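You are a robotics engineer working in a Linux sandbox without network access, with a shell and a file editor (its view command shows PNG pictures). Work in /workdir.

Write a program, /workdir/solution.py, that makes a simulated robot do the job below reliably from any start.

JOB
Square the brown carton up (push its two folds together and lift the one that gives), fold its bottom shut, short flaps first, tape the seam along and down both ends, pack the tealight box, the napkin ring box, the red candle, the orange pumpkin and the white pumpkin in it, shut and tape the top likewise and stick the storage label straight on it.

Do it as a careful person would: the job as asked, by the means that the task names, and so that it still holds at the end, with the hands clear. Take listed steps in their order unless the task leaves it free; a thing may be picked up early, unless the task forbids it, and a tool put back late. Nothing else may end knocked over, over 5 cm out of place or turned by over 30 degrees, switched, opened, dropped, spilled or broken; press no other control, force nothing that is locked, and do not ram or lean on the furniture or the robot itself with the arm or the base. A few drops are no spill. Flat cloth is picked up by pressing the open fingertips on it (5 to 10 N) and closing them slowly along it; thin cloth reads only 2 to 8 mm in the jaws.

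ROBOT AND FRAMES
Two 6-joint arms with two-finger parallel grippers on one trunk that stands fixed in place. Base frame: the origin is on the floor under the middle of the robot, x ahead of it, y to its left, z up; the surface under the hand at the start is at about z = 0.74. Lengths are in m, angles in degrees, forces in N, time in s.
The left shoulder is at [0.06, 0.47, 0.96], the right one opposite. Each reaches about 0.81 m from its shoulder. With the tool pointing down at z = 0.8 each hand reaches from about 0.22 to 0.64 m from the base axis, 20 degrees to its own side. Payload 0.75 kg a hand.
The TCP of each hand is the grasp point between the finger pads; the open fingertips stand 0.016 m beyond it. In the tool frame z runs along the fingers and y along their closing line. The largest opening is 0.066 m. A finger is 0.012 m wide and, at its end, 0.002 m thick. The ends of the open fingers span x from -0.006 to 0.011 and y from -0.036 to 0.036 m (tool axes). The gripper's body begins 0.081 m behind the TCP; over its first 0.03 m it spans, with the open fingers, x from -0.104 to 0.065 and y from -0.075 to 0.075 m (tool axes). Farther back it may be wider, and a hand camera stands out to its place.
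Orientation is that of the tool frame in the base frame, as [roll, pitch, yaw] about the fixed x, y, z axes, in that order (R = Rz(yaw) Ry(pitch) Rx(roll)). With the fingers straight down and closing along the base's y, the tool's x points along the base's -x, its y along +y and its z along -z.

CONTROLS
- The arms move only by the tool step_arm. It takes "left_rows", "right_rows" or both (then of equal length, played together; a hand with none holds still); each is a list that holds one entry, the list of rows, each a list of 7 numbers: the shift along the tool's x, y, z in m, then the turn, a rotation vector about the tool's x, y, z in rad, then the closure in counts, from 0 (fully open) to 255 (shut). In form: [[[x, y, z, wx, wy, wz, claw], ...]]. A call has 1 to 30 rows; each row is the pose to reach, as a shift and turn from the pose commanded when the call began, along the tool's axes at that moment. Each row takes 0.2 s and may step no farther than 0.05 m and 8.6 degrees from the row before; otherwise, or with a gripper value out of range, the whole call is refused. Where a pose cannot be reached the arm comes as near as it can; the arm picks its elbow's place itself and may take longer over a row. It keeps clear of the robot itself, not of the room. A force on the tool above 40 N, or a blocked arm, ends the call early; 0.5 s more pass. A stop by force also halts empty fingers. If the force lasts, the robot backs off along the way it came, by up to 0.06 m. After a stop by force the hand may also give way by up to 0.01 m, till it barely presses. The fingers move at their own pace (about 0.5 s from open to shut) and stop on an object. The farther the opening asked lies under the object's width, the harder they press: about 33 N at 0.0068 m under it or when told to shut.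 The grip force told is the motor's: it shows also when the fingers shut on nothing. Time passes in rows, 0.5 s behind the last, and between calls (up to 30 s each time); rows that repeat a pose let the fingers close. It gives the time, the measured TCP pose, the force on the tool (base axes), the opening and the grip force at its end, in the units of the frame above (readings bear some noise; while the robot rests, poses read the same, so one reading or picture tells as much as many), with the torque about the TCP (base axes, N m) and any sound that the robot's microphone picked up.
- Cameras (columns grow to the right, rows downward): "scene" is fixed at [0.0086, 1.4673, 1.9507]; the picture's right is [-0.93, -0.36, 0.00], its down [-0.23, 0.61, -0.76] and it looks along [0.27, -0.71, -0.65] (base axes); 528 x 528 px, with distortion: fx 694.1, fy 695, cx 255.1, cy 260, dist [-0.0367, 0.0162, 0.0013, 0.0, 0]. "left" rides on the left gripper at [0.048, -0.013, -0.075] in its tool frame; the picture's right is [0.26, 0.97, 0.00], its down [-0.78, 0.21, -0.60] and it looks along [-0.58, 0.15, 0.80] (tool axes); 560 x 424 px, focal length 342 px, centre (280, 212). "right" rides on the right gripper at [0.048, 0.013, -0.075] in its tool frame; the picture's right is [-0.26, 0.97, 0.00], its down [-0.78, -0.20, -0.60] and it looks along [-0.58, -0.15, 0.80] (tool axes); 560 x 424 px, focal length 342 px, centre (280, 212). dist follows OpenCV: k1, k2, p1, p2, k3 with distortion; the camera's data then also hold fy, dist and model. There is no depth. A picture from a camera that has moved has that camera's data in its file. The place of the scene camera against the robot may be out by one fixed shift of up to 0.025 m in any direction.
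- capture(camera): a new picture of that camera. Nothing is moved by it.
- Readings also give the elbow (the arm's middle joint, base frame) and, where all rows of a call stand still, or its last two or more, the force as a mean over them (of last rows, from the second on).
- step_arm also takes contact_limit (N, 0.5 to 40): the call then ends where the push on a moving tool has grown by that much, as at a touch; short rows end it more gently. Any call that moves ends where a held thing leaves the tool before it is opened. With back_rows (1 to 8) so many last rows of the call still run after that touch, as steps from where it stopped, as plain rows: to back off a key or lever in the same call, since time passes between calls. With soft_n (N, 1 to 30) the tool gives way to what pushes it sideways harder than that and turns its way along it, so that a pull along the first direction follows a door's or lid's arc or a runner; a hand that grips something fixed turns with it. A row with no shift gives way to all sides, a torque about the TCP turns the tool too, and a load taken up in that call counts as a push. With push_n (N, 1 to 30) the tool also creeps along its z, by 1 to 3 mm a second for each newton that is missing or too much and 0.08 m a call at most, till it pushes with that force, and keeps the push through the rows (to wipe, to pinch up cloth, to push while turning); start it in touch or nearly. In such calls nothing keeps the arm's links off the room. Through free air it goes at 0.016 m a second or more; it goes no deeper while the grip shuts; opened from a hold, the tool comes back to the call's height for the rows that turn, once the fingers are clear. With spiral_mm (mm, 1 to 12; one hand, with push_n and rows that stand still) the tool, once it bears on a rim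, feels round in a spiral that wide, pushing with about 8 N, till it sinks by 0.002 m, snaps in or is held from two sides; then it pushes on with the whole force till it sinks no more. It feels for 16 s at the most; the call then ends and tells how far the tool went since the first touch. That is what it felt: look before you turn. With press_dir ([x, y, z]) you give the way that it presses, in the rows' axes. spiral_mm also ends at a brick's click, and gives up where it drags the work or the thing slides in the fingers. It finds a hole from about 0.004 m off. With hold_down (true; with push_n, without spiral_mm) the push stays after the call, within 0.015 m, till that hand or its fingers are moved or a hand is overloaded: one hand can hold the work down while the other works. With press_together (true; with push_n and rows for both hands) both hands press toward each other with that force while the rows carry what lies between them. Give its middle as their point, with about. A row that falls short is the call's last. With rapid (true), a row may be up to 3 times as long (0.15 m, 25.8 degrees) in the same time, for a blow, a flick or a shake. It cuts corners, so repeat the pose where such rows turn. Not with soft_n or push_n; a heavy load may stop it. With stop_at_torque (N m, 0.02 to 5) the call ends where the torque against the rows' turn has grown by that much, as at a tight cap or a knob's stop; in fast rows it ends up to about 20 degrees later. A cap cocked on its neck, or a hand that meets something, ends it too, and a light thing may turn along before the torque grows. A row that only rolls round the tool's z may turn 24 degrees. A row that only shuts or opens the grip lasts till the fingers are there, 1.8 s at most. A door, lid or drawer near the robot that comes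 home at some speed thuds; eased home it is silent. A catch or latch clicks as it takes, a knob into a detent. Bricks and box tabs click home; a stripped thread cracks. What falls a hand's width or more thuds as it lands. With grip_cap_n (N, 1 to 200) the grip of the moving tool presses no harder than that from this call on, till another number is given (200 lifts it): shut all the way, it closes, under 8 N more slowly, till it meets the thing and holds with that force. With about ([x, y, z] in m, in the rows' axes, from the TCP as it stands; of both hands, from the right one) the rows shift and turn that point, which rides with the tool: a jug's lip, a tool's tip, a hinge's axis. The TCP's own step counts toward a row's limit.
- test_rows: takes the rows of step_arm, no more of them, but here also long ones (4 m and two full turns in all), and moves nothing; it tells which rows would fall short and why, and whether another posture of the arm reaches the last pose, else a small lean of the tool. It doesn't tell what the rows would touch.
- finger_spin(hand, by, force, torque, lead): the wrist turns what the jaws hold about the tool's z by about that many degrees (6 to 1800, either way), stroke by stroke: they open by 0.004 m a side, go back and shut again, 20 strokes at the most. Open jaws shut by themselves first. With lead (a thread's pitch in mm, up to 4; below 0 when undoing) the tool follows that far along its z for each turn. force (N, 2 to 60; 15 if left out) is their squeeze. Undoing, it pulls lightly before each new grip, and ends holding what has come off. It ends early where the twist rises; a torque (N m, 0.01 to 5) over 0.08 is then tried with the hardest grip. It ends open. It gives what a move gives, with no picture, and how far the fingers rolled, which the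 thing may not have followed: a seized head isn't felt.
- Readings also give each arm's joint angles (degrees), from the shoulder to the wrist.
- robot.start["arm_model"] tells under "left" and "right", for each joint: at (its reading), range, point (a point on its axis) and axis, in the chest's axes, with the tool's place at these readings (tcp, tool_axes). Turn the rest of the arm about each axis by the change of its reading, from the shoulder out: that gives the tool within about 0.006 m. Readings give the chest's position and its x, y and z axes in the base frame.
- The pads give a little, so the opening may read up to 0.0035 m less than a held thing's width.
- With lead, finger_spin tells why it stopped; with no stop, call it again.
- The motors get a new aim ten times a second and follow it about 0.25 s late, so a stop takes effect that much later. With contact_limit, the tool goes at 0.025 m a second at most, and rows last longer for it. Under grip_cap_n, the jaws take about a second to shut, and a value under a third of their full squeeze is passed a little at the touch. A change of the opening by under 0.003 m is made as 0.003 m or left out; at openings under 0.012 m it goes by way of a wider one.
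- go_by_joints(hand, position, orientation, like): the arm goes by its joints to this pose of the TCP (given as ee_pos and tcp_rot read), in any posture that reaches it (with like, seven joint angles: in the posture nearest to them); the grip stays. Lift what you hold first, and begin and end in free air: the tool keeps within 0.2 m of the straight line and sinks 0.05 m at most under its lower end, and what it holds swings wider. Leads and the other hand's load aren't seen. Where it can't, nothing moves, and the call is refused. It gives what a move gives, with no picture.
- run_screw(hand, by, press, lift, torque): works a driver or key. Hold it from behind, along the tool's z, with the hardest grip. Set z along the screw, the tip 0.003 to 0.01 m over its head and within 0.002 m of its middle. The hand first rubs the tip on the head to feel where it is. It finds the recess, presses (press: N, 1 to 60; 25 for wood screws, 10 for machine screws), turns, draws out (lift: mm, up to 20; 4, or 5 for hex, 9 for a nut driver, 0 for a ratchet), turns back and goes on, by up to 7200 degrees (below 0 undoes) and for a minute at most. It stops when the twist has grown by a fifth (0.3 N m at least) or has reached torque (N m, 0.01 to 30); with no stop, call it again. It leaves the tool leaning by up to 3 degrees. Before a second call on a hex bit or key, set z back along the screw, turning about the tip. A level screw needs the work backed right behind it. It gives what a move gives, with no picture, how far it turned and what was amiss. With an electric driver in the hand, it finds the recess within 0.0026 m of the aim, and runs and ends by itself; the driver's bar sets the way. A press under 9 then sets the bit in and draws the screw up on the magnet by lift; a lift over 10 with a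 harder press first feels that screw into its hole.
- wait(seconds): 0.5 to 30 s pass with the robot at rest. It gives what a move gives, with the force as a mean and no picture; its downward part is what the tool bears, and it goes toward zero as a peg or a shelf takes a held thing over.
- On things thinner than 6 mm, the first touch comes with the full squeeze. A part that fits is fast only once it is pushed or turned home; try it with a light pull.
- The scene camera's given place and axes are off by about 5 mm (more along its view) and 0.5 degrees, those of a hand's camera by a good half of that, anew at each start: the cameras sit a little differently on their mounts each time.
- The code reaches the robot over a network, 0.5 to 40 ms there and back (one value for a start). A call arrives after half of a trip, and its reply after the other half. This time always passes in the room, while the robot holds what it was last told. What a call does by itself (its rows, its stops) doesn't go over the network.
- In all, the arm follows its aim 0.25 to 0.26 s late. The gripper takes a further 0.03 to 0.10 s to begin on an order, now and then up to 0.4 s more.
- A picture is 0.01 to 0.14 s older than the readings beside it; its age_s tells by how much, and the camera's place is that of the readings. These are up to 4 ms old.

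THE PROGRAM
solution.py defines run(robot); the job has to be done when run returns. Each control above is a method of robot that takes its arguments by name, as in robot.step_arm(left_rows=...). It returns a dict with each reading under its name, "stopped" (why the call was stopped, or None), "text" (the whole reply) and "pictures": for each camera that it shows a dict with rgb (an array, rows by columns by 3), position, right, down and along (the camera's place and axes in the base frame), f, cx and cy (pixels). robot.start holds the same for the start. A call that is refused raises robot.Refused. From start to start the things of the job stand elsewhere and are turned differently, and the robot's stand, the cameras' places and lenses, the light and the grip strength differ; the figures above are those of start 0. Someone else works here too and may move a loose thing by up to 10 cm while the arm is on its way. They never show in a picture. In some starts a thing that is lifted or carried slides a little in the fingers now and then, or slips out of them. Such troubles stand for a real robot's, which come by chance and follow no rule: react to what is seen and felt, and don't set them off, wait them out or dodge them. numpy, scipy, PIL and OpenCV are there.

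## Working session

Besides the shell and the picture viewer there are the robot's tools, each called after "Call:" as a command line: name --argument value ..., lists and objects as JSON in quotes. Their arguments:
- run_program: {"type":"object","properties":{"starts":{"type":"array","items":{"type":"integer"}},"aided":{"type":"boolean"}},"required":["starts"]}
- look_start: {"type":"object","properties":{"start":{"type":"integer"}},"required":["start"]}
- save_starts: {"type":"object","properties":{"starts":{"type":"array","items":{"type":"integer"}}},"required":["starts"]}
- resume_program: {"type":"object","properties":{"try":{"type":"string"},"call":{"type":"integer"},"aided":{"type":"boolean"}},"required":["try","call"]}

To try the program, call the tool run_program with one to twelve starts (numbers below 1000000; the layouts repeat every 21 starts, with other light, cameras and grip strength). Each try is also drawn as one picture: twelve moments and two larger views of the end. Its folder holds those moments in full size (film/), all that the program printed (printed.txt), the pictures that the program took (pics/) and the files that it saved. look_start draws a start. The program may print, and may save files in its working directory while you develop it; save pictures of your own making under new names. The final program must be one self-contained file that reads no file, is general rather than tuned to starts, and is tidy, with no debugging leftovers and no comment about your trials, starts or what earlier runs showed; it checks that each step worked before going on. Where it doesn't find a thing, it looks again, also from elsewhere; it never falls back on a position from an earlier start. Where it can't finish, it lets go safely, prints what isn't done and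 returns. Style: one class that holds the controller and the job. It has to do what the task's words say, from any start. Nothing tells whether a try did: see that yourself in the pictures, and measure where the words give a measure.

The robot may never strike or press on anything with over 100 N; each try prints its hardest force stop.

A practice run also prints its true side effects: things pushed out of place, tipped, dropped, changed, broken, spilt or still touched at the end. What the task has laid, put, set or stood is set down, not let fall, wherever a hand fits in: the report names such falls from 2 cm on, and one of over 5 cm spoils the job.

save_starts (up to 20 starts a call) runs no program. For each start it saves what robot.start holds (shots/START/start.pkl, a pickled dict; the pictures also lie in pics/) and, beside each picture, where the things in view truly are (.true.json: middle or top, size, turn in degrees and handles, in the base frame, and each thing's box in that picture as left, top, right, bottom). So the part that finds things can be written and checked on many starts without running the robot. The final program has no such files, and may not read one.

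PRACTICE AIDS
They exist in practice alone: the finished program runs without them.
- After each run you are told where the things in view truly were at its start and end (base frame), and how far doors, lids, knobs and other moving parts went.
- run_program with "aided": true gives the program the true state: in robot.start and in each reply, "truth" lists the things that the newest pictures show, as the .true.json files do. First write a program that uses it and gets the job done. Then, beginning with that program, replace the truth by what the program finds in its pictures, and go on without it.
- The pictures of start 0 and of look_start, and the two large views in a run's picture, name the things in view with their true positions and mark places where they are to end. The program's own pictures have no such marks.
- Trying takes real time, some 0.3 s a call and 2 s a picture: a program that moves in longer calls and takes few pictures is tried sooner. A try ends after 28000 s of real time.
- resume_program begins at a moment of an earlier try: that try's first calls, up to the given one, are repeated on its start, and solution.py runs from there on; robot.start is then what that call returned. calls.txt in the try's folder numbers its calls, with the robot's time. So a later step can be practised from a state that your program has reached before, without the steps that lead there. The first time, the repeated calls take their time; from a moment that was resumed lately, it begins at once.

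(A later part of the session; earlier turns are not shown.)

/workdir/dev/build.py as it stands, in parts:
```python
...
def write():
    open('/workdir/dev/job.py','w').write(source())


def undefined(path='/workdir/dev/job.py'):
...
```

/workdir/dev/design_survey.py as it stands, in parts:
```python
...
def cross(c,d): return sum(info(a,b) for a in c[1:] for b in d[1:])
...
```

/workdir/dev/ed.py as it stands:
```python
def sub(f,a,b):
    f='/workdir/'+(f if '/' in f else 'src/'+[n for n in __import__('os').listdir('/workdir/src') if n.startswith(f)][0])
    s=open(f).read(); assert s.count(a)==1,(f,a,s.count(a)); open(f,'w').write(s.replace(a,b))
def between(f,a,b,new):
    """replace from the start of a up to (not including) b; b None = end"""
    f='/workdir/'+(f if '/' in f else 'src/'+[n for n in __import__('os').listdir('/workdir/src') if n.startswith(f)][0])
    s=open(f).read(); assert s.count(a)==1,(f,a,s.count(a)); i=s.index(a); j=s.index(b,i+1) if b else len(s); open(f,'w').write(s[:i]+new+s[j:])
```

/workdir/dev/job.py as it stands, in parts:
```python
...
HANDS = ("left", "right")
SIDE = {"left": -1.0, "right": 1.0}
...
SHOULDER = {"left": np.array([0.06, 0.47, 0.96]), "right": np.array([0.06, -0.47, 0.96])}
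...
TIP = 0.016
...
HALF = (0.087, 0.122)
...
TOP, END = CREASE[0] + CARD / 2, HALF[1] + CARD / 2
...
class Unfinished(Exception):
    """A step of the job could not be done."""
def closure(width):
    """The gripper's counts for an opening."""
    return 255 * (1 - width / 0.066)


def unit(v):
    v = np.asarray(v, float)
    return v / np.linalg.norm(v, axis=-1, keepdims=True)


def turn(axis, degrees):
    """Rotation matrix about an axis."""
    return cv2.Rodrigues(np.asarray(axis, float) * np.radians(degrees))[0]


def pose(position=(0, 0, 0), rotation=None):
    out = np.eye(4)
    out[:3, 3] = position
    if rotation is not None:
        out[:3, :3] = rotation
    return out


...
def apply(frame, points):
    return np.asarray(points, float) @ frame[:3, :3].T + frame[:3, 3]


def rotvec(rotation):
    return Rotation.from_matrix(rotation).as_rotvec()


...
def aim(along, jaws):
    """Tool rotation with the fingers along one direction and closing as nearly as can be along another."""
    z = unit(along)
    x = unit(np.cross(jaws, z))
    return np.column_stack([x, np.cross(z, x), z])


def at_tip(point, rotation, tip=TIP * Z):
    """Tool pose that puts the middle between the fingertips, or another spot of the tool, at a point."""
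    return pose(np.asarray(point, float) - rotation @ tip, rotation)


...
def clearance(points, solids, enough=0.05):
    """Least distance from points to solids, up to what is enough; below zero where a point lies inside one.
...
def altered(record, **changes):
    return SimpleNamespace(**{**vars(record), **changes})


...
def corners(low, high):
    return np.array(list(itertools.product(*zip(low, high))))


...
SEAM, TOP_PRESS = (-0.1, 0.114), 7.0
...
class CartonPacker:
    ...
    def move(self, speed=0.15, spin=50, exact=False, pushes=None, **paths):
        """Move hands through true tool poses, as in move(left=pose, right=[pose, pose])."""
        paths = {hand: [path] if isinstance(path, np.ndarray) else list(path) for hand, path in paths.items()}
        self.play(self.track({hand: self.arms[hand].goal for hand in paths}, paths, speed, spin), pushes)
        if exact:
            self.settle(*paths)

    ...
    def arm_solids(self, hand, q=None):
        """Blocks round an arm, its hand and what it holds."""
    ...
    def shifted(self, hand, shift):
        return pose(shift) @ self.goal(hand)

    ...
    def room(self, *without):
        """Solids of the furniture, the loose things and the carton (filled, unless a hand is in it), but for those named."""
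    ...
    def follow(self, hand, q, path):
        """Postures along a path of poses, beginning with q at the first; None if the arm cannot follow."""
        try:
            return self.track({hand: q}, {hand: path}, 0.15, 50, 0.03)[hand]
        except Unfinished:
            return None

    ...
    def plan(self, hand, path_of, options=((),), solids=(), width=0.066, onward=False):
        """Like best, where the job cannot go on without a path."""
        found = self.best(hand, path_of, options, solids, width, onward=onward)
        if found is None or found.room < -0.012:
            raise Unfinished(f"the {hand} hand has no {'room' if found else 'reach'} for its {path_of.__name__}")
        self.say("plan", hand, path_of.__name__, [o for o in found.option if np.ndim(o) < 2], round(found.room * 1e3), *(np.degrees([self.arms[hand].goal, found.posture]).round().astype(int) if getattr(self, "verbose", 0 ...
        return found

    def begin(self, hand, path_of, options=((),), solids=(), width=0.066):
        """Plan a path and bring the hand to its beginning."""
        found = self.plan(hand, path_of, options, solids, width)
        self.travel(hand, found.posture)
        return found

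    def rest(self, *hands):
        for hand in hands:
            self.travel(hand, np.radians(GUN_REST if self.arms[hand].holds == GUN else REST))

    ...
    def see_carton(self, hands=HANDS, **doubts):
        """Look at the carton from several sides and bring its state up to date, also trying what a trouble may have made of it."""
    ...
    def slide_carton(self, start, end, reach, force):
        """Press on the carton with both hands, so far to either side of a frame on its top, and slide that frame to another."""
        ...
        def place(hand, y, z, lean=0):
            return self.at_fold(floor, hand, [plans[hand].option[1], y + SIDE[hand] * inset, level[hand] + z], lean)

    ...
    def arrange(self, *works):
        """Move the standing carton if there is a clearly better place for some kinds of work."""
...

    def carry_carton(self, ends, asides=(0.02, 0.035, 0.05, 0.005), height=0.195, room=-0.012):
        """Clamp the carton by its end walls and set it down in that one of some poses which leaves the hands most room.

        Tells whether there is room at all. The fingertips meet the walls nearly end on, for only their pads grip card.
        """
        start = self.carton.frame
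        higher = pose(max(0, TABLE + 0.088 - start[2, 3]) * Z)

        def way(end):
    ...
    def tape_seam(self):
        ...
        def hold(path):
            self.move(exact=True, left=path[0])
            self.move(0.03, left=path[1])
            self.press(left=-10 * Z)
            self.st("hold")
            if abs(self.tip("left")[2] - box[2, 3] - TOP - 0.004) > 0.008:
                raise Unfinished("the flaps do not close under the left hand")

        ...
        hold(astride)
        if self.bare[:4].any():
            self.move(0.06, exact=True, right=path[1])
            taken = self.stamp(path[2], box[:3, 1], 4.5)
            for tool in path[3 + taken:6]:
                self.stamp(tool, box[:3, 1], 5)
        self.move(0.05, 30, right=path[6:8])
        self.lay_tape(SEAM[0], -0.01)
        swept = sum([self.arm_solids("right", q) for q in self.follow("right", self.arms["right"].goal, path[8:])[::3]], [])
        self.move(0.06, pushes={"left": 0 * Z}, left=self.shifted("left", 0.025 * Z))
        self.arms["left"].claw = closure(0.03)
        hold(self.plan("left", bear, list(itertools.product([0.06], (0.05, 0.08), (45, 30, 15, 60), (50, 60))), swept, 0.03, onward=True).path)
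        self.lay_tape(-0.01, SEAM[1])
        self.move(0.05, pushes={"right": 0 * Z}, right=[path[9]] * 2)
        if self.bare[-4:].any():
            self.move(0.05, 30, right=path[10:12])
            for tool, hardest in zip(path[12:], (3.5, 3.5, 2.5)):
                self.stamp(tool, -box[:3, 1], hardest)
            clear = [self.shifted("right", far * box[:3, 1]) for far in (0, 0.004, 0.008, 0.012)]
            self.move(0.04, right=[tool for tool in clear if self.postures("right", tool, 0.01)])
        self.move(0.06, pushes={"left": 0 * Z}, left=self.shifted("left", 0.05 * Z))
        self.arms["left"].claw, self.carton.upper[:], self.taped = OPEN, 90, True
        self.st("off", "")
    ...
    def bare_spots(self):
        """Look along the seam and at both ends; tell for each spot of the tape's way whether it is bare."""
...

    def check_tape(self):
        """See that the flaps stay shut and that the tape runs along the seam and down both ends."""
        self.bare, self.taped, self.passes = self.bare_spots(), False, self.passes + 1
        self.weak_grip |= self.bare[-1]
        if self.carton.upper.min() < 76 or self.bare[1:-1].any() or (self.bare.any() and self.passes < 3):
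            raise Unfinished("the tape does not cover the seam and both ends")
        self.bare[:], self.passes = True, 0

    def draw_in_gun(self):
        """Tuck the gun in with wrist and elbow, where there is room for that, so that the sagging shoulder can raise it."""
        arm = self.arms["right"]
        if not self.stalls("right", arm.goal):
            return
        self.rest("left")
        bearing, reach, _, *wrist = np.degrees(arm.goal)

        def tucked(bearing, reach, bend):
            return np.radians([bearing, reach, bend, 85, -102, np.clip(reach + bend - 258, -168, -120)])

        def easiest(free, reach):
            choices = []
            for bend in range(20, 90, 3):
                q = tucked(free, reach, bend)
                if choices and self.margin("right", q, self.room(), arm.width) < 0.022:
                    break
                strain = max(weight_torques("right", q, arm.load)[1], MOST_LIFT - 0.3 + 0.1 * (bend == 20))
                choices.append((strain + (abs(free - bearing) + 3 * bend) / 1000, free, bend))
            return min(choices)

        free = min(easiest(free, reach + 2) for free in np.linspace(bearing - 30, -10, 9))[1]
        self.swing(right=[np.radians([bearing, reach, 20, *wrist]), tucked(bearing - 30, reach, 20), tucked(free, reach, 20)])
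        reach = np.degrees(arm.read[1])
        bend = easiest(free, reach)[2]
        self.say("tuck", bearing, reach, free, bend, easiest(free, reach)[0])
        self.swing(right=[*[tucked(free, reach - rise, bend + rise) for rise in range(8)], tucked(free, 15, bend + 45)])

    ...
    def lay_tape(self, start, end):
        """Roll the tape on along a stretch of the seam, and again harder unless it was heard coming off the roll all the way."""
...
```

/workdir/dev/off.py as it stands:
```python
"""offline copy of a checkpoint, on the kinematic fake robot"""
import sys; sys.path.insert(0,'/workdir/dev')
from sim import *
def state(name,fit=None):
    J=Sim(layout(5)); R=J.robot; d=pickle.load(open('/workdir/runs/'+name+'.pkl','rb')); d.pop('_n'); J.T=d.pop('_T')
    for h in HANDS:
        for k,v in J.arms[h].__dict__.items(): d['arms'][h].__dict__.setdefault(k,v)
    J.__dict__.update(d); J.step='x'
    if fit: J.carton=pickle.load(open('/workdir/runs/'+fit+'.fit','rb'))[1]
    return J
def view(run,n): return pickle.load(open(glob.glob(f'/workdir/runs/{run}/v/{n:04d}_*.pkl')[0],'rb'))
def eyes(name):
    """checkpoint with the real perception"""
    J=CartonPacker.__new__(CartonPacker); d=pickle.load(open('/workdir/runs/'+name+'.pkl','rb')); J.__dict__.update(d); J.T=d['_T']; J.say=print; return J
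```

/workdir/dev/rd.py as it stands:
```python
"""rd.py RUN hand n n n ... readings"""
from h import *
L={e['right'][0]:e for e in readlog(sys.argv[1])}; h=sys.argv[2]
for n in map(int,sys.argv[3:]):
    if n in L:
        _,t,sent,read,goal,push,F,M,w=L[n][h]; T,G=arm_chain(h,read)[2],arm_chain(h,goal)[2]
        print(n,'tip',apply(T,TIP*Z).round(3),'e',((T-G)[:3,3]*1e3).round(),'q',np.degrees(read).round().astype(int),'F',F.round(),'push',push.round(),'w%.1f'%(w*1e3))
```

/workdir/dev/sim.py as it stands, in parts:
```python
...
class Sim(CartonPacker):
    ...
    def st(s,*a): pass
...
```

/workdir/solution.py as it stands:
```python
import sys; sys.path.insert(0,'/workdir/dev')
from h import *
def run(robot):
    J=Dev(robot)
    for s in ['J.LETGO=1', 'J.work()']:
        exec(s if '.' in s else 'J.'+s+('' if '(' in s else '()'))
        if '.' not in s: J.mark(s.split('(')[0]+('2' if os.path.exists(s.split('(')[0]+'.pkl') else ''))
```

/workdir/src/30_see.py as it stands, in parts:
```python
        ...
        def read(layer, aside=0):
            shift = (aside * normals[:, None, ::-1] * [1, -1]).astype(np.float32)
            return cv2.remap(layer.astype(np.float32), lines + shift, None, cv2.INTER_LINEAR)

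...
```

```bash
cd /workdir/dev; cat > lw.sh <<'EOF'
# last-wall lines of the top: lw.sh RUN_startK
awk '/STEP seal2/{f=1} f&&/plan right roll/{print} f&&/rips \[ ?-10\./{g=1} /\] off /{g=0} g' ../runs/$1/log.txt | sed 's/^\[\([0-9]*\) [0-9]*s\]/\1/; s/  */ /g; s/\[ /[/g; s/ q2 [-0-9.]*//' | cut -c1-110
EOF
for s in 59 55 56 60 61; do echo == $s; sh lw.sh 108_start$s | tail -n 48 | head -n 48; done
```

```text
== 59
872 rips [-10. 3. 26. 44. 69. 87. 106.]
877 2.0 [-2 135 41] true [1 137 36] sw [1 -2] w21.8 F4 rip
880 2.0 [-1 136 18] true [1 139 13] sw [1 -2] w21.8 F5 
881 2.5 [-2 135 18] true [3 138 12] sw [2 -2] w21.8 F3 
882 3.0 [0 132 19] true [2 138 8] sw [1 -4] w22.3 F4 
883 3.5 [4 125 19] true [2 137 0] sw [1 -8] w23.3 F3 
886 2.0 [4 124 4] true [2 138 -16] sw [1 -8] w23.3 F3 
887 2.5 [4 124 5] true [2 138 -16] sw [1 -8] w23.3 F6 
963 plan right roll [75, 0, 15] 15
1018 rips [-10. 8. 25. 48. 68. 86. 109.]
1022 2.0 [-6 135 40] true [-1 136 36] sw [2 -1] w22.1 F4 
1023 2.5 [-6 135 40] true [-1 136 36] sw [2 -1] w22.1 F3 
1024 3.0 [-4 131 40] true [3 138 28] sw [3 -4] w22.6 F3 
1025 3.5 [-1 126 40] true [3 137 22] sw [3 -7] w23.0 F4 
1028 2.0 [2 123 18] true [7 138 -6] sw [4 -9] w23.3 F4 
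1029 2.5 [0 123 18] true [5 137 -7] sw [4 -9] w23.3 F3 
1030 3.0 [0 122 16] true [7 137 -7] sw [4 -9] w23.3 F5 
1031 3.5 [0 122 16] true [7 137 -7] sw [4 -9] w23.3 F2 
1034 2.0 [2 122 9] true [8 136 -14] sw [4 -9] w23.3 F5 
1035 2.5 [1 122 9] true [6 137 -16] sw [4 -9] w23.3 F4 
1112 plan right roll [75, 0, 15] 17
1164 rips [-10. 9. 31. 50. 68. 86. 109.]
1168 2.0 [-2 134 41] true [3 136 38] sw [2 -1] w22.1 F6 
1169 2.5 [-3 133 40] true [5 137 33] sw [3 -2] w22.1 F3 
1170 3.0 [2 125 41] true [8 137 21] sw [4 -7] w23.0 F3 
1173 2.0 [5 123 20] true [11 137 -3] sw [4 -8] w23.3 F2 
1174 2.5 [4 123 19] true [10 137 -2] sw [4 -8] w23.3 F4 
1175 3.0 [4 122 18] true [11 138 -5] sw [4 -8] w23.3 F4 
1176 3.5 [3 122 19] true [9 138 -6] sw [4 -9] w23.3 F3 
1179 2.0 [5 121 9] true [10 136 -14] sw [4 -9] w23.3 F3 
1180 2.5 [5 121 9] true [10 138 -15] sw [4 -9] w23.3 F2 
1258 plan right roll [70, 15, 15] 18
1313 rips [-10. 6. 27. 44. 68. 86. 105.]
1318 2.0 [-4 136 42] true [-1 136 41] sw [1 0] w21.8 F6 rip
1321 2.0 [-4 137 19] true [-1 137 16] sw [1 -1] w21.8 F4 
1322 2.5 [-4 136 19] true [-2 137 17] sw [1 -1] w21.8 F3 
1323 3.0 [-2 134 19] true [-1 138 11] sw [1 -3] w22.3 F4 
1324 3.5 [-1 130 19] true [-1 137 6] sw [1 -5] w23.0 F4 
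1327 2.0 [-1 129 3] true [-1 137 -11] sw [1 -6] w22.8 F3 
1328 2.5 [-1 129 4] true [-1 137 -12] sw [1 -6] w22.8 F3 
1400 plan right roll [75, 0, 15] 15
1454 rips [-10. 7. 26. 51. 68. 88. 110.]
1458 2.0 [-3 136 40] true [-2 137 37] sw [1 -1] w22.1 F6 
1459 2.5 [-3 135 39] true [2 136 36] sw [2 -1] w22.1 F7 rip
1462 2.0 [0 134 21] true [5 136 16] sw [2 -2] w22.1 F2 
1463 2.5 [0 134 22] true [6 136 16] sw [2 -2] w22.1 F2 rip
1466 2.0 [0 134 8] true [6 137 1] sw [3 -2] w22.1 F5 
1467 2.5 [1 133 8] true [4 137 1] sw [2 -3] w22.1 F4 
== 55
916 3.0 [0 122 37] true [1 138 17] sw [3 -9] w23.6 F2 
919 2.0 [2 121 19] true [3 137 -2] sw [3 -9] w23.6 F3 
920 2.5 [2 121 19] true [3 137 -2] sw [3 -9] w23.6 F4 
921 3.0 [2 121 18] true [2 138 -3] sw [3 -10] w23.6 F3 
922 3.5 [3 116 19] true [1 136 -6] sw [3 -11] w24.2 F3 
925 2.0 [4 116 6] true [2 136 -19] sw [3 -11] w23.9 F5 
926 2.5 [3 116 6] true [3 138 -21] sw [3 -12] w23.9 F9 
1003 plan right roll [70, 0, 15] 17
1057 rips [-10. 6. 26. 49. 69. 85. 109.]
1061 2.0 [-6 135 37] true [-8 136 25] sw [1 -5] w22.9 F6 
1064 2.0 [-6 134 17] true [-6 136 3] sw [2 -6] w22.9 F4 
1065 2.5 [-6 132 15] true [-9 137 -2] sw [2 -7] w23.2 F3 
1066 3.0 [-4 128 16] true [-8 136 -7] sw [2 -9] w23.9 F4 
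1067 3.5 [-4 126 17] true [-7 135 -6] sw [2 -9] w24.2 F5 
1070 2.0 [-2 126 7] true [-5 138 -18] sw [3 -10] w24.2 F3 
1071 2.5 [-2 126 7] true [-6 137 -18] sw [2 -10] w24.2 F2 
1146 plan right roll [70, 0, 15] 16
1202 rips [-10. 7. 26. 51. 69. 87. 104.]
1206 2.0 [-4 135 39] true [0 137 38] sw [2 -1] w22.0 F4 
1207 2.5 [-4 133 38] true [-2 137 34] sw [2 -2] w22.3 F2 
1208 3.0 [-4 128 37] true [-3 138 24] sw [2 -6] w22.9 F9 
1211 2.0 [-1 128 15] true [1 137 3] sw [3 -6] w22.9 F3 
1212 2.5 [-2 127 15] true [-1 137 2] sw [3 -6] w22.9 F7 
1213 3.0 [-4 127 14] true [-2 136 2] sw [3 -6] w22.9 F3 
1214 3.5 [-1 123 15] true [-2 136 -2] sw [2 -8] w23.6 F6 
1217 2.0 [1 124 5] true [-2 137 -13] sw [2 -8] w23.6 F2 
1218 2.5 [0 123 5] true [-2 137 -13] sw [2 -8] w23.6 F4 
1296 plan right roll [70, 0, 15] 15
1348 rips [-10. 9. 27. 46. 68. 94. 109.]
1352 2.0 [-5 134 36] true [-3 136 31] sw [2 -3] w22.6 F9 
1353 2.5 [-4 131 35] true [-1 137 23] sw [3 -5] w22.9 F5 
1356 2.0 [-2 130 18] true [-1 138 4] sw [3 -6] w22.9 F4 
1357 2.5 [-3 130 16] true [-2 137 4] sw [2 -5] w22.9 F3 
1358 3.0 [-1 126 17] true [-2 137 -1] sw [2 -8] w23.6 F4 
1359 3.5 [-1 122 16] true [-3 137 -8] sw [2 -10] w23.9 F4 
1362 2.0 [1 123 8] true [0 136 -14] sw [2 -9] w24.2 F2 
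1363 2.5 [1 123 8] true [-1 136 -13] sw [2 -9] w24.2 F1 
1438 plan right roll [70, 0, 15] 16
1495 rips [-10. 8. 31. 51. 69. 84. 110.]
1499 2.0 [-5 135 35] true [-4 137 35] sw [1 -1] w22.0 F6 
1500 2.5 [-6 132 33] true [-2 136 27] sw [3 -3] w22.3 F8 
1501 3.0 [-5 127 35] true [-2 137 21] sw [3 -6] w23.2 F5 
1504 2.0 [0 122 17] true [1 137 -2] sw [3 -8] w23.2 F3 
1505 2.5 [0 122 17] true [1 136 -2] sw [3 -8] w23.2 F6 
1506 3.0 [-1 121 17] true [0 136 -2] sw [3 -8] w23.2 F4 
1507 3.5 [-1 119 18] true [-1 137 -3] sw [3 -10] w23.6 F7 
1510 2.0 [1 119 8] true [2 137 -13] sw [3 -10] w23.6 F8 
1511 2.5 [1 119 7] true [2 137 -14] sw [3 -10] w23.6 F9 
== 56
683 plan right roll [85, 0, 15] 18
750 rips [-10. -2. 14. 38. 56. 75. 94. 114.]
755 2.0 [-5 140 41] true [0 138 41] sw [1 0] w21.7 F7 rip
758 2.0 [-3 139 17] true [2 139 18] sw [1 0] w21.7 F4 rip
837 plan right roll [80, 0, 15] 15
891 rips [-10. 8. 26. 46. 69. 86. 109.]
895 2.0 [-9 139 37] true [-10 137 32] sw [2 -1] w22.0 F8 rip
898 2.0 [-8 139 19] true [-9 136 12] sw [2 -2] w22.0 F4 rip
901 2.0 [-5 139 7] true [-5 137 0] sw [2 -2] w22.0 F4 
902 2.5 [-5 138 7] true [-6 135 0] sw [2 -2] w22.0 F4 
== 60
649 plan right roll [75, 0, 15] 15
728 rips [-10. 11. 25. 44. 68. 84. 109.]
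732 2.0 [-4 139 35] true [2 137 33] sw [2 0] w21.8 F8 rip
735 2.0 [-3 139 17] true [3 138 14] sw [2 -1] w21.8 F3 rip
== 61
664 plan right roll [70, 0, 15] 15
736 rips [-10. 11. 32. 51. 70. 91. 110.]
740 2.0 [-7 140 38] true [-5 137 30] sw [2 -2] w22.5 F4 
741 2.5 [-5 138 39] true [-4 136 29] sw [2 -3] w22.7 F5 rip
744 2.0 [-5 138 16] true [-5 136 6] sw [1 -4] w22.7 F2 rip
```

```bash
cd /workdir/dev; grep -n "    def " ../src/40_carton.py ../src/30_see.py | sed 's/.*def //' | tr '\n' ' '; python3 - <<'EOF'
import re
s=open('/workdir/src/40_carton.py').read()+open('/workdir/src/30_see.py').read()
for n in ('awkwardness','work_place','arrange','slide_carton','see_carton','check_carton'):
    m=re.search(r'    def %s\(.*?(?=\n    def |\Z)'%n,s,re.S)
    if m: print(m[0])
EOF
```

```text
see_carton(self, hands=HANDS, **doubts): best_of(states, bonus=0.0, **others): moved(state, dx, dy, yaw): seen_from(*bearings): check_carton(self, *hands): lies(self): floor(self): at_fold(floor, hand, point, lean=0): plan_folds(self, floor): reach_down(hand, along): make_room(self): slide_carton(self, start, end, reach, force): slide(hand, lean): square_up(self): place(hand, y, z, lean=0): beside(out, left, right): squeeze(force, down=0.0): slack(): bent(opening, tilt=0): bend(force, *stations): lead(force, *openings): awkwardness(self, foot, *works): work_place(self, *works): foot(place): arrange(self, *works): carry_carton(self, ends, asides=(0.02, 0.035, 0.05, 0.005), height=0.195, room=-0.012): way(end): clamp(hand, end, aside, roll, lean): choices(hand, end, aside): squeeze(frame, force): stand_up(self): lay_down(self): ways_upright(self, start, place): pinch(along, slant, jaws): set_upright(self): fold_short_flaps(self): flap(hand, angle): fold(hand, flattest): fold_long_flaps(self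): wedge(lean): on_corner(hand, side, skew, angle, above=0.0): press(hand, side, skew): prepare(hand, side): fold(hand, *angles): leave(hand): top_view(views, frame, half, step, layer=None, screens=()): balance_colours(self, views): tint(self, view, *colours): spot(self, name, views, lie, near=None, within=0): edge_profiles(self, view, pixels, normals, colours): read(layer, aside=0): fit_edges(self, views, vertices, outlines, spread): fit_thing(self, name, views, frame, spread=(0.006, 0.006, 0.0015, 0, 0, 0.08), lie=np.eye(4)): placed(values): vertices(values): outlines(view, values): fit_carton(self, views, carton, shift=0.012, yaw=4, skew=3, flaps=5): changed(values): vertices(values): outlines(view, values): find_table_edge(self, views): spot_flat_carton(self, views):     def awkwardness(self, foot, *works):
        """How badly the carton stands on a place for clearing things and for the hands' reach, above all at some kinds of work."""
        beyond = [(np.linalg.norm(apply(foot, wrists) - SHOULDER[hand], axis=1).max() - reach) * (weight if kind in works else 0.1)
                  for kind, (hand, wrists, reach, weight) in FAR_WRISTS.items()]
        free = clearance(apply(foot, FOOTPRINT), self.room("table", "carton"))
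        beyond += [1.5 * (0.045 - free), 0.1 * (free < 0.003), max(self.table_edge + 0.115, 0.35) - foot[0, 3]]
        if works == ("taping",) and self.packed and self.weak_grip:
            beyond += [0.6 * (0.21 - apply(foot, LOW_RAIL)[0]),
                       0.08 - clearance(apply(foot, [LOW_ROLL]), self.room("table", "carton", GUN), 0.08)]
        yaw = np.degrees(np.arctan2(foot[1, 0], foot[0, 0]))
        return np.linalg.norm([*np.maximum(beyond, 0), (yaw - 35) / 1000, *(WORK_PLACE - foot[:2, 3]) / 30])

    def work_place(self, *works):
        """The best place on the table for the carton to stand on."""
        def foot(place):
            return pose([*place[:2], TABLE], turn(Z, place[2]))

        best = np.array([*WORK_PLACE, 35])
        for step in (5, 3, 2, 1, 0.5):
            around = best + np.array(list(itertools.product((0, -step, step), repeat=3))) * [0.01, 0.01, 2]
            best = min(around, key=lambda place: self.awkwardness(foot(place), *works))
        self.say("work place", *best, self.awkwardness(foot(best), *works), "".join(w[0] for w in works))
        return foot(best)

    def arrange(self, *works):
        """Move the standing carton if there is a clearly better place for some kinds of work."""
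        height = self.carton.frame[2, 3] - TABLE
        place = self.work_place(*works)
        gain = self.awkwardness(pose(-height * Z) @ self.carton.frame, *works) - self.awkwardness(place, *works)
        self.say("gain", works[0], gain)
        if gain > (0.008 if self.troubles else 0.03):
            if self.arms["right"].holds == GUN:
                self.return_gun()
            if self.packed and self.carton.upper.min() > 35:
                self.slide_carton(self.carton.frame @ pose((TOP + 0.004) * Z), place @ pose((height + TOP + 0.004) * Z), 0.085, 8)
            elif not self.carry_carton([place @ pose(height * Z, turn(Z, yaw)) for yaw in (0, -4, -8)],
                                       (0, -0.025, -0.045), height + 0.012, -0.003):
                return
            self.see_carton(skew=1, flaps=3)

    def slide_carton(self, start, end, reach, force):
        """Press on the carton with both hands, so far to either side of a frame on its top, and slide that frame to another."""
        def slide(hand, lean):
            spot = -reach * SIDE[hand] * Y
            jaws = unit(np.cross(apply(inverse(start), SHOULDER[hand]) - spot, Z))
            touch = at_tip(spot, turn(jaws, -lean) @ aim(-Z, jaws))
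            return [pose(0.07 * Z) @ start @ touch, start @ touch, end @ touch, pose(0.07 * Z) @ end @ touch]

        paths = {}
        for hand in HANDS:
            self.arms[hand].point, self.arms[hand].claw = TIP * Z, OPEN
            paths[hand] = self.begin(hand, slide, [(hand, lean) for lean in (10, 25, 40, 55)], self.room("table", "carton")).path
        self.check_carton(*HANDS)
        for hand in HANDS:
            self.move(0.04, **{hand: paths[hand][1]})
            self.press(**{hand: -force * Z})
            self.st("bear")
        self.guesses = [altered(self.carton, frame=end @ inverse(start) @ self.carton.frame)]
        drag = force * (0.3 * unit((end - start)[:3, 3] + 0.01 * Z) - Z)
        for stage, push in ((1, drag), (2, drag), (2, 0 * Z), (3, 0 * Z)):
            self.move(0.04, pushes={hand: push for hand in HANDS}, **{hand: [paths[hand][stage]] * 2 for hand in HANDS})
            self.st("slide")
        self.carton = self.guesses.pop()

    def see_carton(self, hands=HANDS, **doubts):
        """Look at the carton from several sides and bring its state up to date, also trying what a trouble may have made of it."""
        def best_of(states, bonus=0.0, **others):
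            fits = [self.fit_carton(views, state, **{**doubts, **others}) for state in states]
            return max(fits, key=lambda fit: fit[1] + bonus * (fit is fits[0]))

        def moved(state, dx, dy, yaw):
            return altered(state, frame=pose(state.frame[:3, 3] + [dx, dy, 0], turn(Z, yaw) @ state.frame[:3, :3]))

        def seen_from(*bearings):
            return [self.view_of(hand, self.carton.frame[:3, 3] + 0.02 * Z, bearing, 50, 0.37) for hand, bearing in zip(hands, bearings)]

        states, shifts = [self.carton, *self.guesses], np.linspace(-0.09, 0.09, 5)
        views = seen_from(-35, 25)
        carton, quality = best_of(states[:1])
        if quality < GOOD_FIT or self.guesses:
            views += seen_from(40, -25)
            carton, quality = best_of(states, 0.02)
        for yaw in (0, 18, -18):
            if quality < (FAIR_FIT if yaw else GOOD_FIT):
                carton, quality = best_of([carton, *[moved(*change, yaw) for change in itertools.product(states, shifts, shifts)]],
                                          0.04, shift=0.018, yaw=8)
        for flap in np.eye(4) if self.troubles and np.max(doubts.get("flaps", 5)) > 4 else ():
            carton = best_of([carton, *[altered(carton, upper=np.where(flap, angle, carton.upper)) for angle in range(0, 100, 15)]],
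                             shift=0.002, yaw=0.5, flaps=1 + 5 * flap)[0]
        carton, quality = best_of([carton], shift=0.003, yaw=1)
        self.report_carton(carton, quality, views)
        if quality < FAIR_FIT:
            raise Unfinished("the carton is not as it should be")
        self.carton, self.guesses = carton, []
        return views

    def check_carton(self, *hands):
        """Make sure, from where the hands have got to, that the carton has not been moved meanwhile."""
        self.settle(*hands)
        views = [self.look(hand) for hand in hands]
        carton, quality = self.fit_carton(views, self.carton, 0.006, 1.5, 0, 2)
        self.say("check", hands, "q%.2f" % quality, (carton.frame - self.carton.frame)[:3, 3].round(3) * 1e3)
        if self.troubles < 2 and (quality < 0.15 or gap(carton.frame, self.carton.frame)[0] > 0.012):
            raise Unfinished("the carton is not where it was")
```

```bash
cd /workdir/dev; sed -n '/^\[620 /,/^\[640 /p' ../runs/108_start52/log.txt | cut -c1-220 | head -14; echo; grep -E '^\[(72[5-9]|73[0-9]|7[4-8][0-9])[] ]' ../runs/108_start57/log.txt | grep -v '] tape ' | cut -c1-200; echo; grep -h 'check (' ../runs/108_start54/log.txt | tail -4;  grep -h 'check (' ../runs/108_start58/log.txt | tail -3
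```

```text
[620 1089s] plan left straddle [30, 30] 50
[622 1091s] check ('left',) q0.58 [ 2. -1. -2.]
[625 1096s] hold btf=90.2 ftf=89.7 ltf=89.9 lw=89.2 rtf=89.9 C(440 7 797 y-52 t90) |l e0,1,-2 F-3.1,4.9,18 w66.0 |r e0,-1,-2 F0.3,0.2,-0 w21.7
[631 1102s] 2.0 [  10 -161   16] true [  -5 -133    0] sw [-5  0] w21.7 F26 q2 1.9 
[632 1103s] 2.5 [  10 -161   16] true [  -5 -134    0] sw [-5  0] w21.7 F26 q2 1.9 
[633] !! step_arm stopped in row 3 (right hand): the arm was blocked; the commanded pose is now the measured one []
[635 1106s] TROUBLE 1 seal2 a move fell short: stopped in row 3 (right hand): the arm was blocked; the commanded pose is now the measured one @ seal:2530 tape_seam:2069 stamp:2161 press:670 play:585
[637 1107s] MARK trouble1
[645] !! step_arm None ['heard: snap']
[652 1139s] carton q0.64 err [-6.  3.  0.] y0.2 skew 1.1 [54. 88. 54. 88.]
[652 1139s]  btf=53.0 ftf=52.7 ltf=88.0 rtf=88.0 rw=89.2 C(442 22 797 y-58 t90)
[652 1139s] work place 0.365 -0.055 35.0 0.0017 t
[652 1139s] gain taping 0.0427
[652 1139s] plan right lay [68, 0, 5] 50

[725 1238s] off btf=90.2 ftf=90.3 ltf=90.0 lw=89.6 rtf=90.0 C(443 26 797 y-52 t90)
[727] !! step_arm stopped in row 21 (right hand): the arm was blocked; the commanded pose is now the measured one ['heard: snap']
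[729 1249s] TROUBLE 1 seal2 a move fell short: stopped in row 21 (right hand): the arm was blocked; the commanded pose is now the measured one @ seal:2530 tape_seam:2089 draw_in_gun:2147 swing:645 pla
[731 1250s] MARK trouble1
[737 1261s] tuck 61.8 65.8 0.45 62 11.1559
[752 1289s] carton q0.45 err [11. -3. -1.] y0.0 skew 0.2 [90. 90. 90. 90.]
[752 1289s]  btf=90.2 ftf=90.3 ltf=90.0 lw=89.6 C(443 26 797 y-52 t90)
[752 1289s] plan right lay [68, 0, 5] 27
[758 1321s]  [ -76 -427  -19] true [ -78 -427  -23] sw [ 0 -1] w21.6 F3 q2 -0.4 snap, ripsnap
[765 1333s] see tape gun m1.63 q0.69 [ 5. -4.  0.] y0
[765 1333s] gun back 0.0052 1.2435 [0. 0. 1.]
[777 1348s] carton q0.44 err [11. -1. -1.] y0.0 skew 0.1 [75. 90. 87. 90.]
[777 1348s]  btf=90.2 ftf=90.3 ltf=90.0 rtf=90.0 rw=89.6 C(443 26 797 y-52 t90)
[783 1368s] TROUBLE 2 seal2 the tape does not cover the seam and both ends @ seal:2533 check_tape:2122
[785 1370s] MARK trouble2

[820 1430s] check ('left',) q0.51 [-22. -11.   2.]
[849 1490s] check ('left',) q0.52 [-20. -12.   1.]
[869 1532s] check ('left',) q0.44 [ 6. 22.  3.]
[882 1552s] check ('left',) q0.34 [-2. -2. -1.]
[878 1527s] check ('left',) q0.48 [-15. -15.   0.]
[902 1568s] check ('left',) q0.26 [-2.  8. -1.]
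[916 1589s] check ('left',) q0.34 [-1. -1. -1.]
```

```bash
cd /workdir/dev; ls ../runs/108_start52/v | awk '$0>"0620" && $0<"0640"'; ls ../runs/108_start52/pics | tail -3; python3 rd.py 108_start52 right 625 626 627 628 629 630 631 632 633 634; grep -E '^\[(58[0-9]|59[0-9]|60[0-9]|61[0-9]) ' ../runs/108_start52/log.txt | cut -c1-120; python3 - <<'EOF'
import cv2,glob
im=cv2.imread(glob.glob('/workdir/runs/108_start52/v/063*scene_trouble.jpg')[0]); im=cv2.resize(im[170:470,200:528],None,fx=3,fy=3,interpolation=cv2.INTER_CUBIC); cv2.imwrite('/tmp/a.png',(255*(im/255.)**.6).astype('uint8'))
EOF
```

```text
0622_left.jpg
0622_left.pkl
0636_scene_trouble.jpg
954_left.png
969_left.json
969_left.png
625 tip [ 0.58  -0.323  0.909] e [-0. -1. -2.] q [  2  34 120 -38 -69  80] F [ 2.  0. -1.] push [0. 0. 0.] w21.7
626 tip [ 0.57  -0.313  0.868] e [  6. -13.   8.] q [  5  42 120 -32 -77  74] F [ 1. -3.  6.] push [0. 0. 0.] w21.7
627 tip [ 0.57  -0.313  0.867] e [  6. -13.   7.] q [  5  42 120 -32 -77  74] F [ 5. -5. 10.] push [0. 0. 0.] w21.7
628 tip [ 0.57  -0.313  0.867] e [  6. -13.   7.] q [  5  42 120 -32 -77  74] F [ 4. -7. 14.] push [0. 0. 0.] w21.7
629 tip [ 0.57  -0.313  0.866] e [  6. -12.   7.] q [  5  42 120 -32 -76  73] F [ 4. -8. 19.] push [0. 0. 0.] w21.7
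630 tip [ 0.57  -0.312  0.866] e [ 14. -21.  15.] q [  6  42 120 -30 -78  72] F [  9. -12.  20.] push [0. 0. 0.] w21.7
631 tip [ 0.57  -0.311  0.866] e [ 13. -20.  15.] q [  6  43 120 -29 -78  72] F [ 10. -14.  20.] push [-1.  2.  0.] w21.7
632 tip [ 0.57  -0.311  0.866] e [ 13. -19.  15.] q [  6  43 120 -29 -78  72] F [ 10. -14.  21.] push [-2.  2.  0.] w21.7
633 tip [ 0.57  -0.311  0.867] e [ 13. -19.  15.] q [  6  43 120 -29 -78  72] F [0. 1. 1.] push [-2.  2.  0.] w21.7
634 tip [ 0.57  -0.311  0.867] e [ 13. -20.  15.] q [  6  43 120 -29 -78  72] F [-0.  0.  2.] push [-2.  2.  0.] w21.7
[587 1019s] carton q0.67 err [-5.  4. -1.] y0.4 skew 0.5 [54. 87. 53. 87.]
[587 1019s]  btf=53.1 ftf=52.3 ltf=88.0 rtf=88.0 rw=89.2 C(440 7 797 y-52 t90)
[588 1020s] MARK fold_long_flaps2
[588 1020s] STEP seal2
[588 1020s] work place 0.365 -0.055 35.0 0.0017 t
[588 1020s] gain taping 0.0017
[591 1024s] see tape gun m1.60 q0.76 [-13.   2.   4.] y1
[591 1024s] plan right take [60, 0, 5] 20
[596 1032s] see tape gun m0.00 q0.58 [-10.   2.   4.] y1
[603 1041s] grasp tape gun 0.0222 33.0
[603 1041s] plan right lift [68, 0, 5] 50
[604 1047s]  [-139 -478  125] true [-134 -464  120] sw [2 0] w21.7 F8 q2 -1.8 ripsnap
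[612 1070s] gun fit q0.52 [-6. -1. -4.] [ 0.5  1.1 -0.9]
[612 1070s]  [  18 -186  261] true [  20 -190  260] sw [1 1] w21.7 F6 q2 -1.9 ripsnap
[618 1078s] carton q0.65 err [-5.  3. -1.] y0.1 skew 1.0 [53. 87. 54. 88.]
[618 1078s]  btf=53.1 ftf=52.3 ltf=88.0 lw=89.2 rtf=88.0 C(440 7 797 y-52 t90)
[618 1078s] plan right up [76] 50
[618 1078s] plan right roll [65, 0, 15] 17
```

View /tmp/a.png

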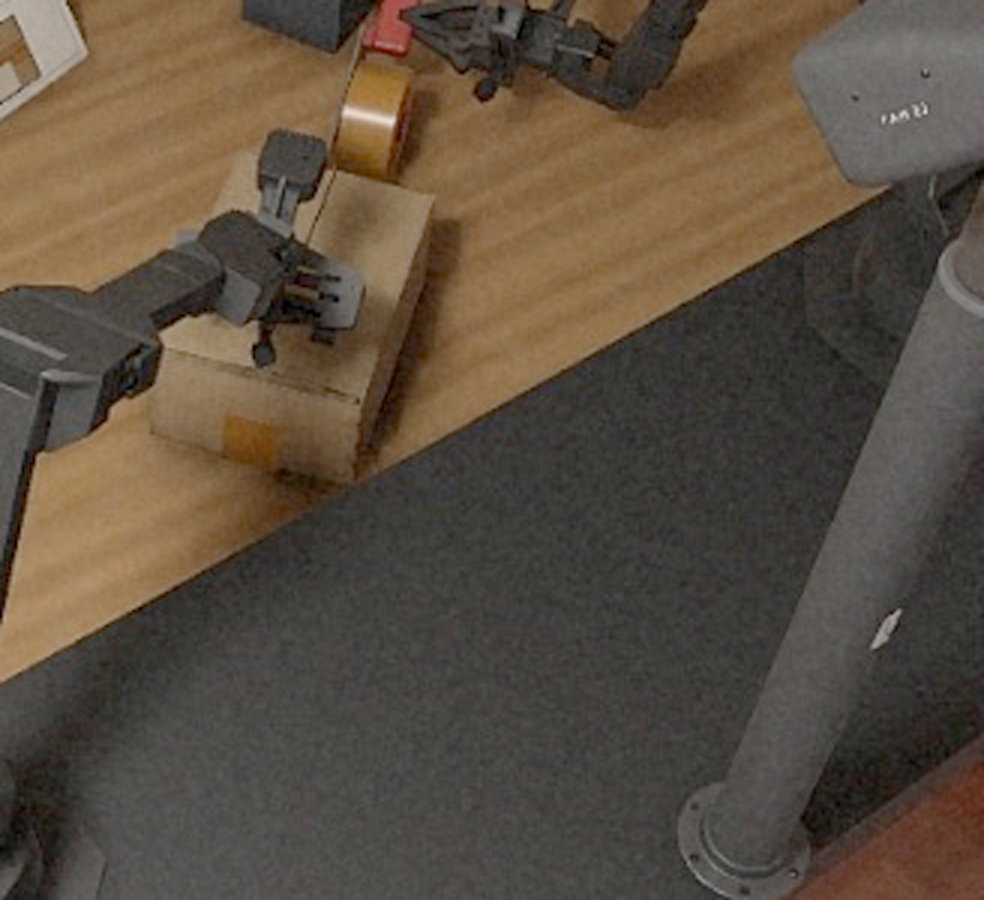

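```bash
cd /workdir/dev; cat > _e.py <<'EOF'
from ed import *
sub('40','''            if self.packed and self.carton.upper.min() > 35:
                self.slide_carton(''','''            if self.packed and self.carton.upper.min() > 35:
                for _ in range(4):
                    yaw = np.degrees(rotvec(place[:3, :3] @ self.carton.frame[:3, :3].T)[2])
                    if abs(yaw) > 35:
                        self.spin_carton(np.clip(yaw, -90, 90))
                self.slide_carton(''')
sub('40','''    def carry_carton(''','''    def spin_carton(self, yaw):
        """Turn the shut carton where it stands, by pushing on its walls at two opposite corners."""
        box, sense = self.carton.frame, np.sign(yaw)

        def on_arc(spot, angle):
            return apply(box @ pose(0.03 * Z, turn(Z, angle)), spot)

        def push(hand, lean):
            jaws = unit(np.cross(SHOULDER[hand] - box[:3, 3], Z))
            arc = [at_tip(on_arc(-SIDE[hand] * corner, angle), turn(jaws, -lean) @ aim(-Z, jaws))
                   for angle in (*np.linspace(-18 * sense, yaw, 9), yaw - 15 * sense)]
            return [pose(0.07 * Z) @ arc[0], *arc, pose(0.07 * Z) @ arc[-1]]

        spots = np.array([[-sense * 0.055, END + 0.01, 0], [sense * (HALF[0] + 0.012), 0.085, 0]])
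        corner = min([*spots, *-spots], key=lambda spot: np.linalg.norm(on_arc(spot, yaw / 2) - SHOULDER["left"]))
        paths = {}
        for hand in HANDS:
            self.arms[hand].point, self.arms[hand].claw = TIP * Z, closure(0.004)
            paths[hand] = self.begin(hand, push, [(hand, lean) for lean in (5, 15, 25, 35)], self.room("carton"), 0.004).path[1:]
        self.guesses = [altered(self.carton, frame=box @ pose(rotation=turn(Z, share * yaw))) for share in (0.25, 0.5, 0.75, 1)]
        self.move(0.05, **paths)
        self.st("spun")
        self.carton, self.guesses = self.guesses[-1], []
        self.rest(*HANDS)
        self.see_carton(skew=0.5, flaps=0, yaw=8)

    def carry_carton(''')
between('50','        swept = sum([','        if self.bare[-4:].any():','''        if self.bare[7:].any():
            swept = sum([self.arm_solids("right", q) for q in self.follow("right", self.arms["right"].goal, path[8:])[::3]], [])
            self.move(0.06, pushes={"left": 0 * Z}, left=self.shifted("left", 0.025 * Z))
            self.arms["left"].claw = closure(0.03)
            stances = list(itertools.product([0.06], (0.05, 0.08), (45, 30, 15, 60), (50, 60)))
            hold(self.plan("left", bear, stances, swept, 0.03, onward=True).path)
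            self.lay_tape(-0.01, SEAM[1])
        self.move(0.05, pushes={"right": 0 * Z}, right=[path[9] if self.bare[7:].any() else self.shifted("right", 0.02 * Z)] * 2)
''')
between('50','    def check_tape(self):','    def draw_in_gun','''    def check_tape(self):
        """See that the flaps stay shut and that the tape runs along the seam and down both ends.

        The gun presses best on the first end, so if only the packed carton's last end is bare, its ends are to change places.
        """
        self.bare, self.taped, self.passes = self.bare_spots(), False, self.passes + 1
        self.weak_grip |= self.bare[-1]
        if self.carton.upper.min() < 68 or self.bare[1:-1].any() or (self.bare.any() and self.passes < 3):
            if self.packed and self.bare.any() and not self.bare[:-4].any():
                self.carton.frame, self.bare = self.carton.frame @ pose(rotation=turn(Z, 180)), self.bare[::-1]
            raise Unfinished("the tape does not cover the seam and both ends")
        self.bare[:], self.passes = True, 0

''')
import build; build.write(); print(build.undefined())
EOF
python3 _e.py; cat > x_s.py <<'EOF'
from off import *
import time
for ck in sys.argv[1:]:
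  for d in (179,181):
    J=state(ck+'/seal2'); log=[]; t=time.time(); J.troubles=1; J.weak_grip=True; J.rest(*HANDS)
    J.carton.frame=J.carton.frame@pose(rotation=turn(Z,d+(d-180)*12))
    J.say=lambda *a: log.append(f'{a[1][0]}.{a[2]}{a[3][1:]}:{a[4]}' if a[0]=='plan' else ''); J.st=lambda *a:0
    c=J.carton.frame[:3,3].copy(); free=clearance(np.array([[*c[:2],.77]]),J.room('table','carton'),.3)
    try: J.arrange('taping'); r='ok'
    except Unfinished as e: r=str(e)
    print(ck,d,c[:2].round(2),'free %.3f edge %.3f'%(free,c[0]-J.table_edge),*[l for l in log if l],r,round(time.time()-t),flush=True)
EOF
python3 x_s.py 108_start5{2,4,6,8,9} 108_start6{0,1} 107_start4{1,3,4,5,6,8,9} 2>&1 | cut -c1-200
```

```text
([], [])
108_start52 179 [ 0.36 -0.05] free 0.193 edge 0.151 l.push[5]:41 r.push[15]:50 l.push[5]:29 r.push[25]:50 l.slide[25]:50 r.slide[10]:50 ok 2
108_start52 181 [ 0.36 -0.05] free 0.193 edge 0.151 l.push[5]:41 r.push[5]:50 l.push[5]:50 r.push[5]:50 l.slide[25]:50 r.slide[10]:50 ok 2
108_start54 179 [ 0.37 -0.04] free 0.196 edge 0.124 l.push[5]:50 r.push[5]:50 l.push[15]:50 r.push[5]:48 l.slide[10]:50 r.slide[10]:50 ok 2
108_start54 181 [ 0.37 -0.04] free 0.196 edge 0.124 l.push[5]:45 r.push[15]:50 l.push[5]:50 r.push[5]:50 l.slide[10]:50 r.slide[10]:50 ok 2
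108_start56 179 [ 0.42 -0.12] free 0.202 edge 0.155 l.push[15]:50 r.push[5]:50 l.push[25]:50 r.push[15]:50 l.slide[25]:50 r.slide[10]:50 ok 2
108_start56 181 [ 0.42 -0.12] free 0.202 edge 0.155 l.push[25]:50 r.push[5]:50 l.push[35]:50 r.push[5]:50 l.slide[25]:50 r.slide[10]:50 ok 2
ARMS 4
108_start58 179 [0.34 0.01] free 0.148 edge 0.128 l.push[5]:23 r.push[25]:30 l.push[5]:10 r.push[35]:27 l.slide[10]:50 r.slide[10]:50 ok 2
108_start58 181 [0.34 0.01] free 0.148 edge 0.128 l.push[5]:23 r.push[15]:31 l.push[5]:24 r.push[5]:31 l.slide[10]:50 r.slide[10]:50 ok 2
108_start59 179 [ 0.42 -0.12] free 0.208 edge 0.158 l.push[15]:50 r.push[5]:50 l.push[25]:50 r.push[15]:50 l.slide[25]:50 r.slide[10]:50 ok 2
108_start59 181 [ 0.42 -0.12] free 0.208 edge 0.158 l.push[25]:50 r.push[5]:50 l.push[35]:50 r.push[5]:50 l.slide[25]:50 r.slide[10]:50 ok 2
108_start60 179 [ 0.45 -0.01] free 0.282 edge 0.234 l.push[5]:50 r.push[35]:50 l.push[5]:50 the right hand has no reach for its push 1
108_start60 181 [ 0.45 -0.01] free 0.282 edge 0.234 l.push[5]:50 r.push[35]:50 l.push[5]:50 r.push[15]:50 l.slide[10]:50 r.slide[10]:50 ok 2
ARMS 4
ARMS 4
108_start61 179 [ 0.4  -0.09] free 0.170 edge 0.137 l.push[5]:50 r.push[5]:42 l.push[15]:50 r.push[15]:32 l.slide[10]:50 r.slide[10]:50 ok 2
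ARMS 4
ARMS 4
108_start61 181 [ 0.4  -0.09] free 0.170 edge 0.137 l.push[5]:50 r.push[5]:42 l.push[15]:50 r.push[5]:33 l.slide[10]:50 r.slide[10]:50 ok 2
107_start41 179 [ 0.4  -0.08] free 0.165 edge 0.142 l.push[5]:50 r.push[15]:40 l.push[15]:50 r.push[25]:31 l.slide[10]:50 r.slide[10]:50 ok 2
107_start41 181 [ 0.4  -0.08] free 0.165 edge 0.142 l.push[5]:50 r.push[5]:40 l.push[15]:50 r.push[5]:33 l.slide[10]:50 r.slide[10]:50 ok 2
ARMS 1
107_start43 179 [ 0.38 -0.04] free 0.213 edge 0.117 l.push[5]:50 r.push[15]:50 l.push[5]:47 r.push[25]:50 l.slide[10]:50 r.slide[10]:50 ok 2
107_start43 181 [ 0.38 -0.04] free 0.213 edge 0.117 l.push[5]:50 r.push[15]:50 l.push[5]:50 r.push[5]:50 l.slide[10]:50 r.slide[10]:50 ok 2
107_start44 179 [ 0.43 -0.06] free 0.259 edge 0.112 l.push[5]:50 r.push[25]:50 l.push[15]:50 r.push[35]:50 l.slide[10]:50 r.slide[10]:50 ok 2
107_start44 181 [ 0.43 -0.06] free 0.259 edge 0.112 l.push[5]:50 r.push[25]:50 l.push[15]:50 r.push[5]:50 l.slide[10]:50 r.slide[10]:50 ok 2
ARMS 4
ARMS 4
107_start45 179 [ 0.46 -0.07] free 0.264 edge 0.198 l.push[15]:50 r.push[25]:50 l.push[25]:50 r.push[35]:50 l.slide[10]:50 r.slide[10]:50 ok 2
ARMS 4
ARMS 4
107_start45 181 [ 0.46 -0.07] free 0.264 edge 0.198 l.push[15]:50 r.push[25]:50 l.push[25]:50 r.push[5]:50 l.slide[10]:50 r.slide[10]:50 ok 2
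107_start46 179 [ 0.46 -0.03] free 0.260 edge 0.247 l.push[5]:50 r.push[35]:50 l.push[15]:50 the right hand has no reach for its push 1
107_start46 181 [ 0.46 -0.03] free 0.260 edge 0.247 l.push[5]:50 r.push[35]:50 l.push[15]:50 r.push[15]:50 l.slide[10]:50 r.slide[10]:50 ok 2
ARMS 1
107_start48 179 [ 0.38 -0.03] free 0.210 edge 0.114 l.push[5]:50 r.push[15]:50 l.push[5]:44 r.push[25]:50 l.slide[10]:50 r.slide[10]:50 ok 2
107_start48 181 [ 0.38 -0.03] free 0.210 edge 0.114 l.push[5]:50 r.push[15]:50 l.push[5]:50 r.push[5]:50 l.slide[10]:50 r.slide[10]:50 ok 2
ARMS 0
107_start49 179 [ 0.38 -0.04] free 0.214 edge 0.118 l.push[5]:50 r.push[15]:50 l.push[5]:48 r.push[25]:50 l.slide[10]:50 r.slide[10]:50 ok 2
107_start49 181 [ 0.38 -0.04] free 0.214 edge 0.118 l.push[5]:50 r.push[15]:50 l.push[5]:50 r.push[5]:50 l.slide[10]:50 r.slide[10]:50 ok 2
```

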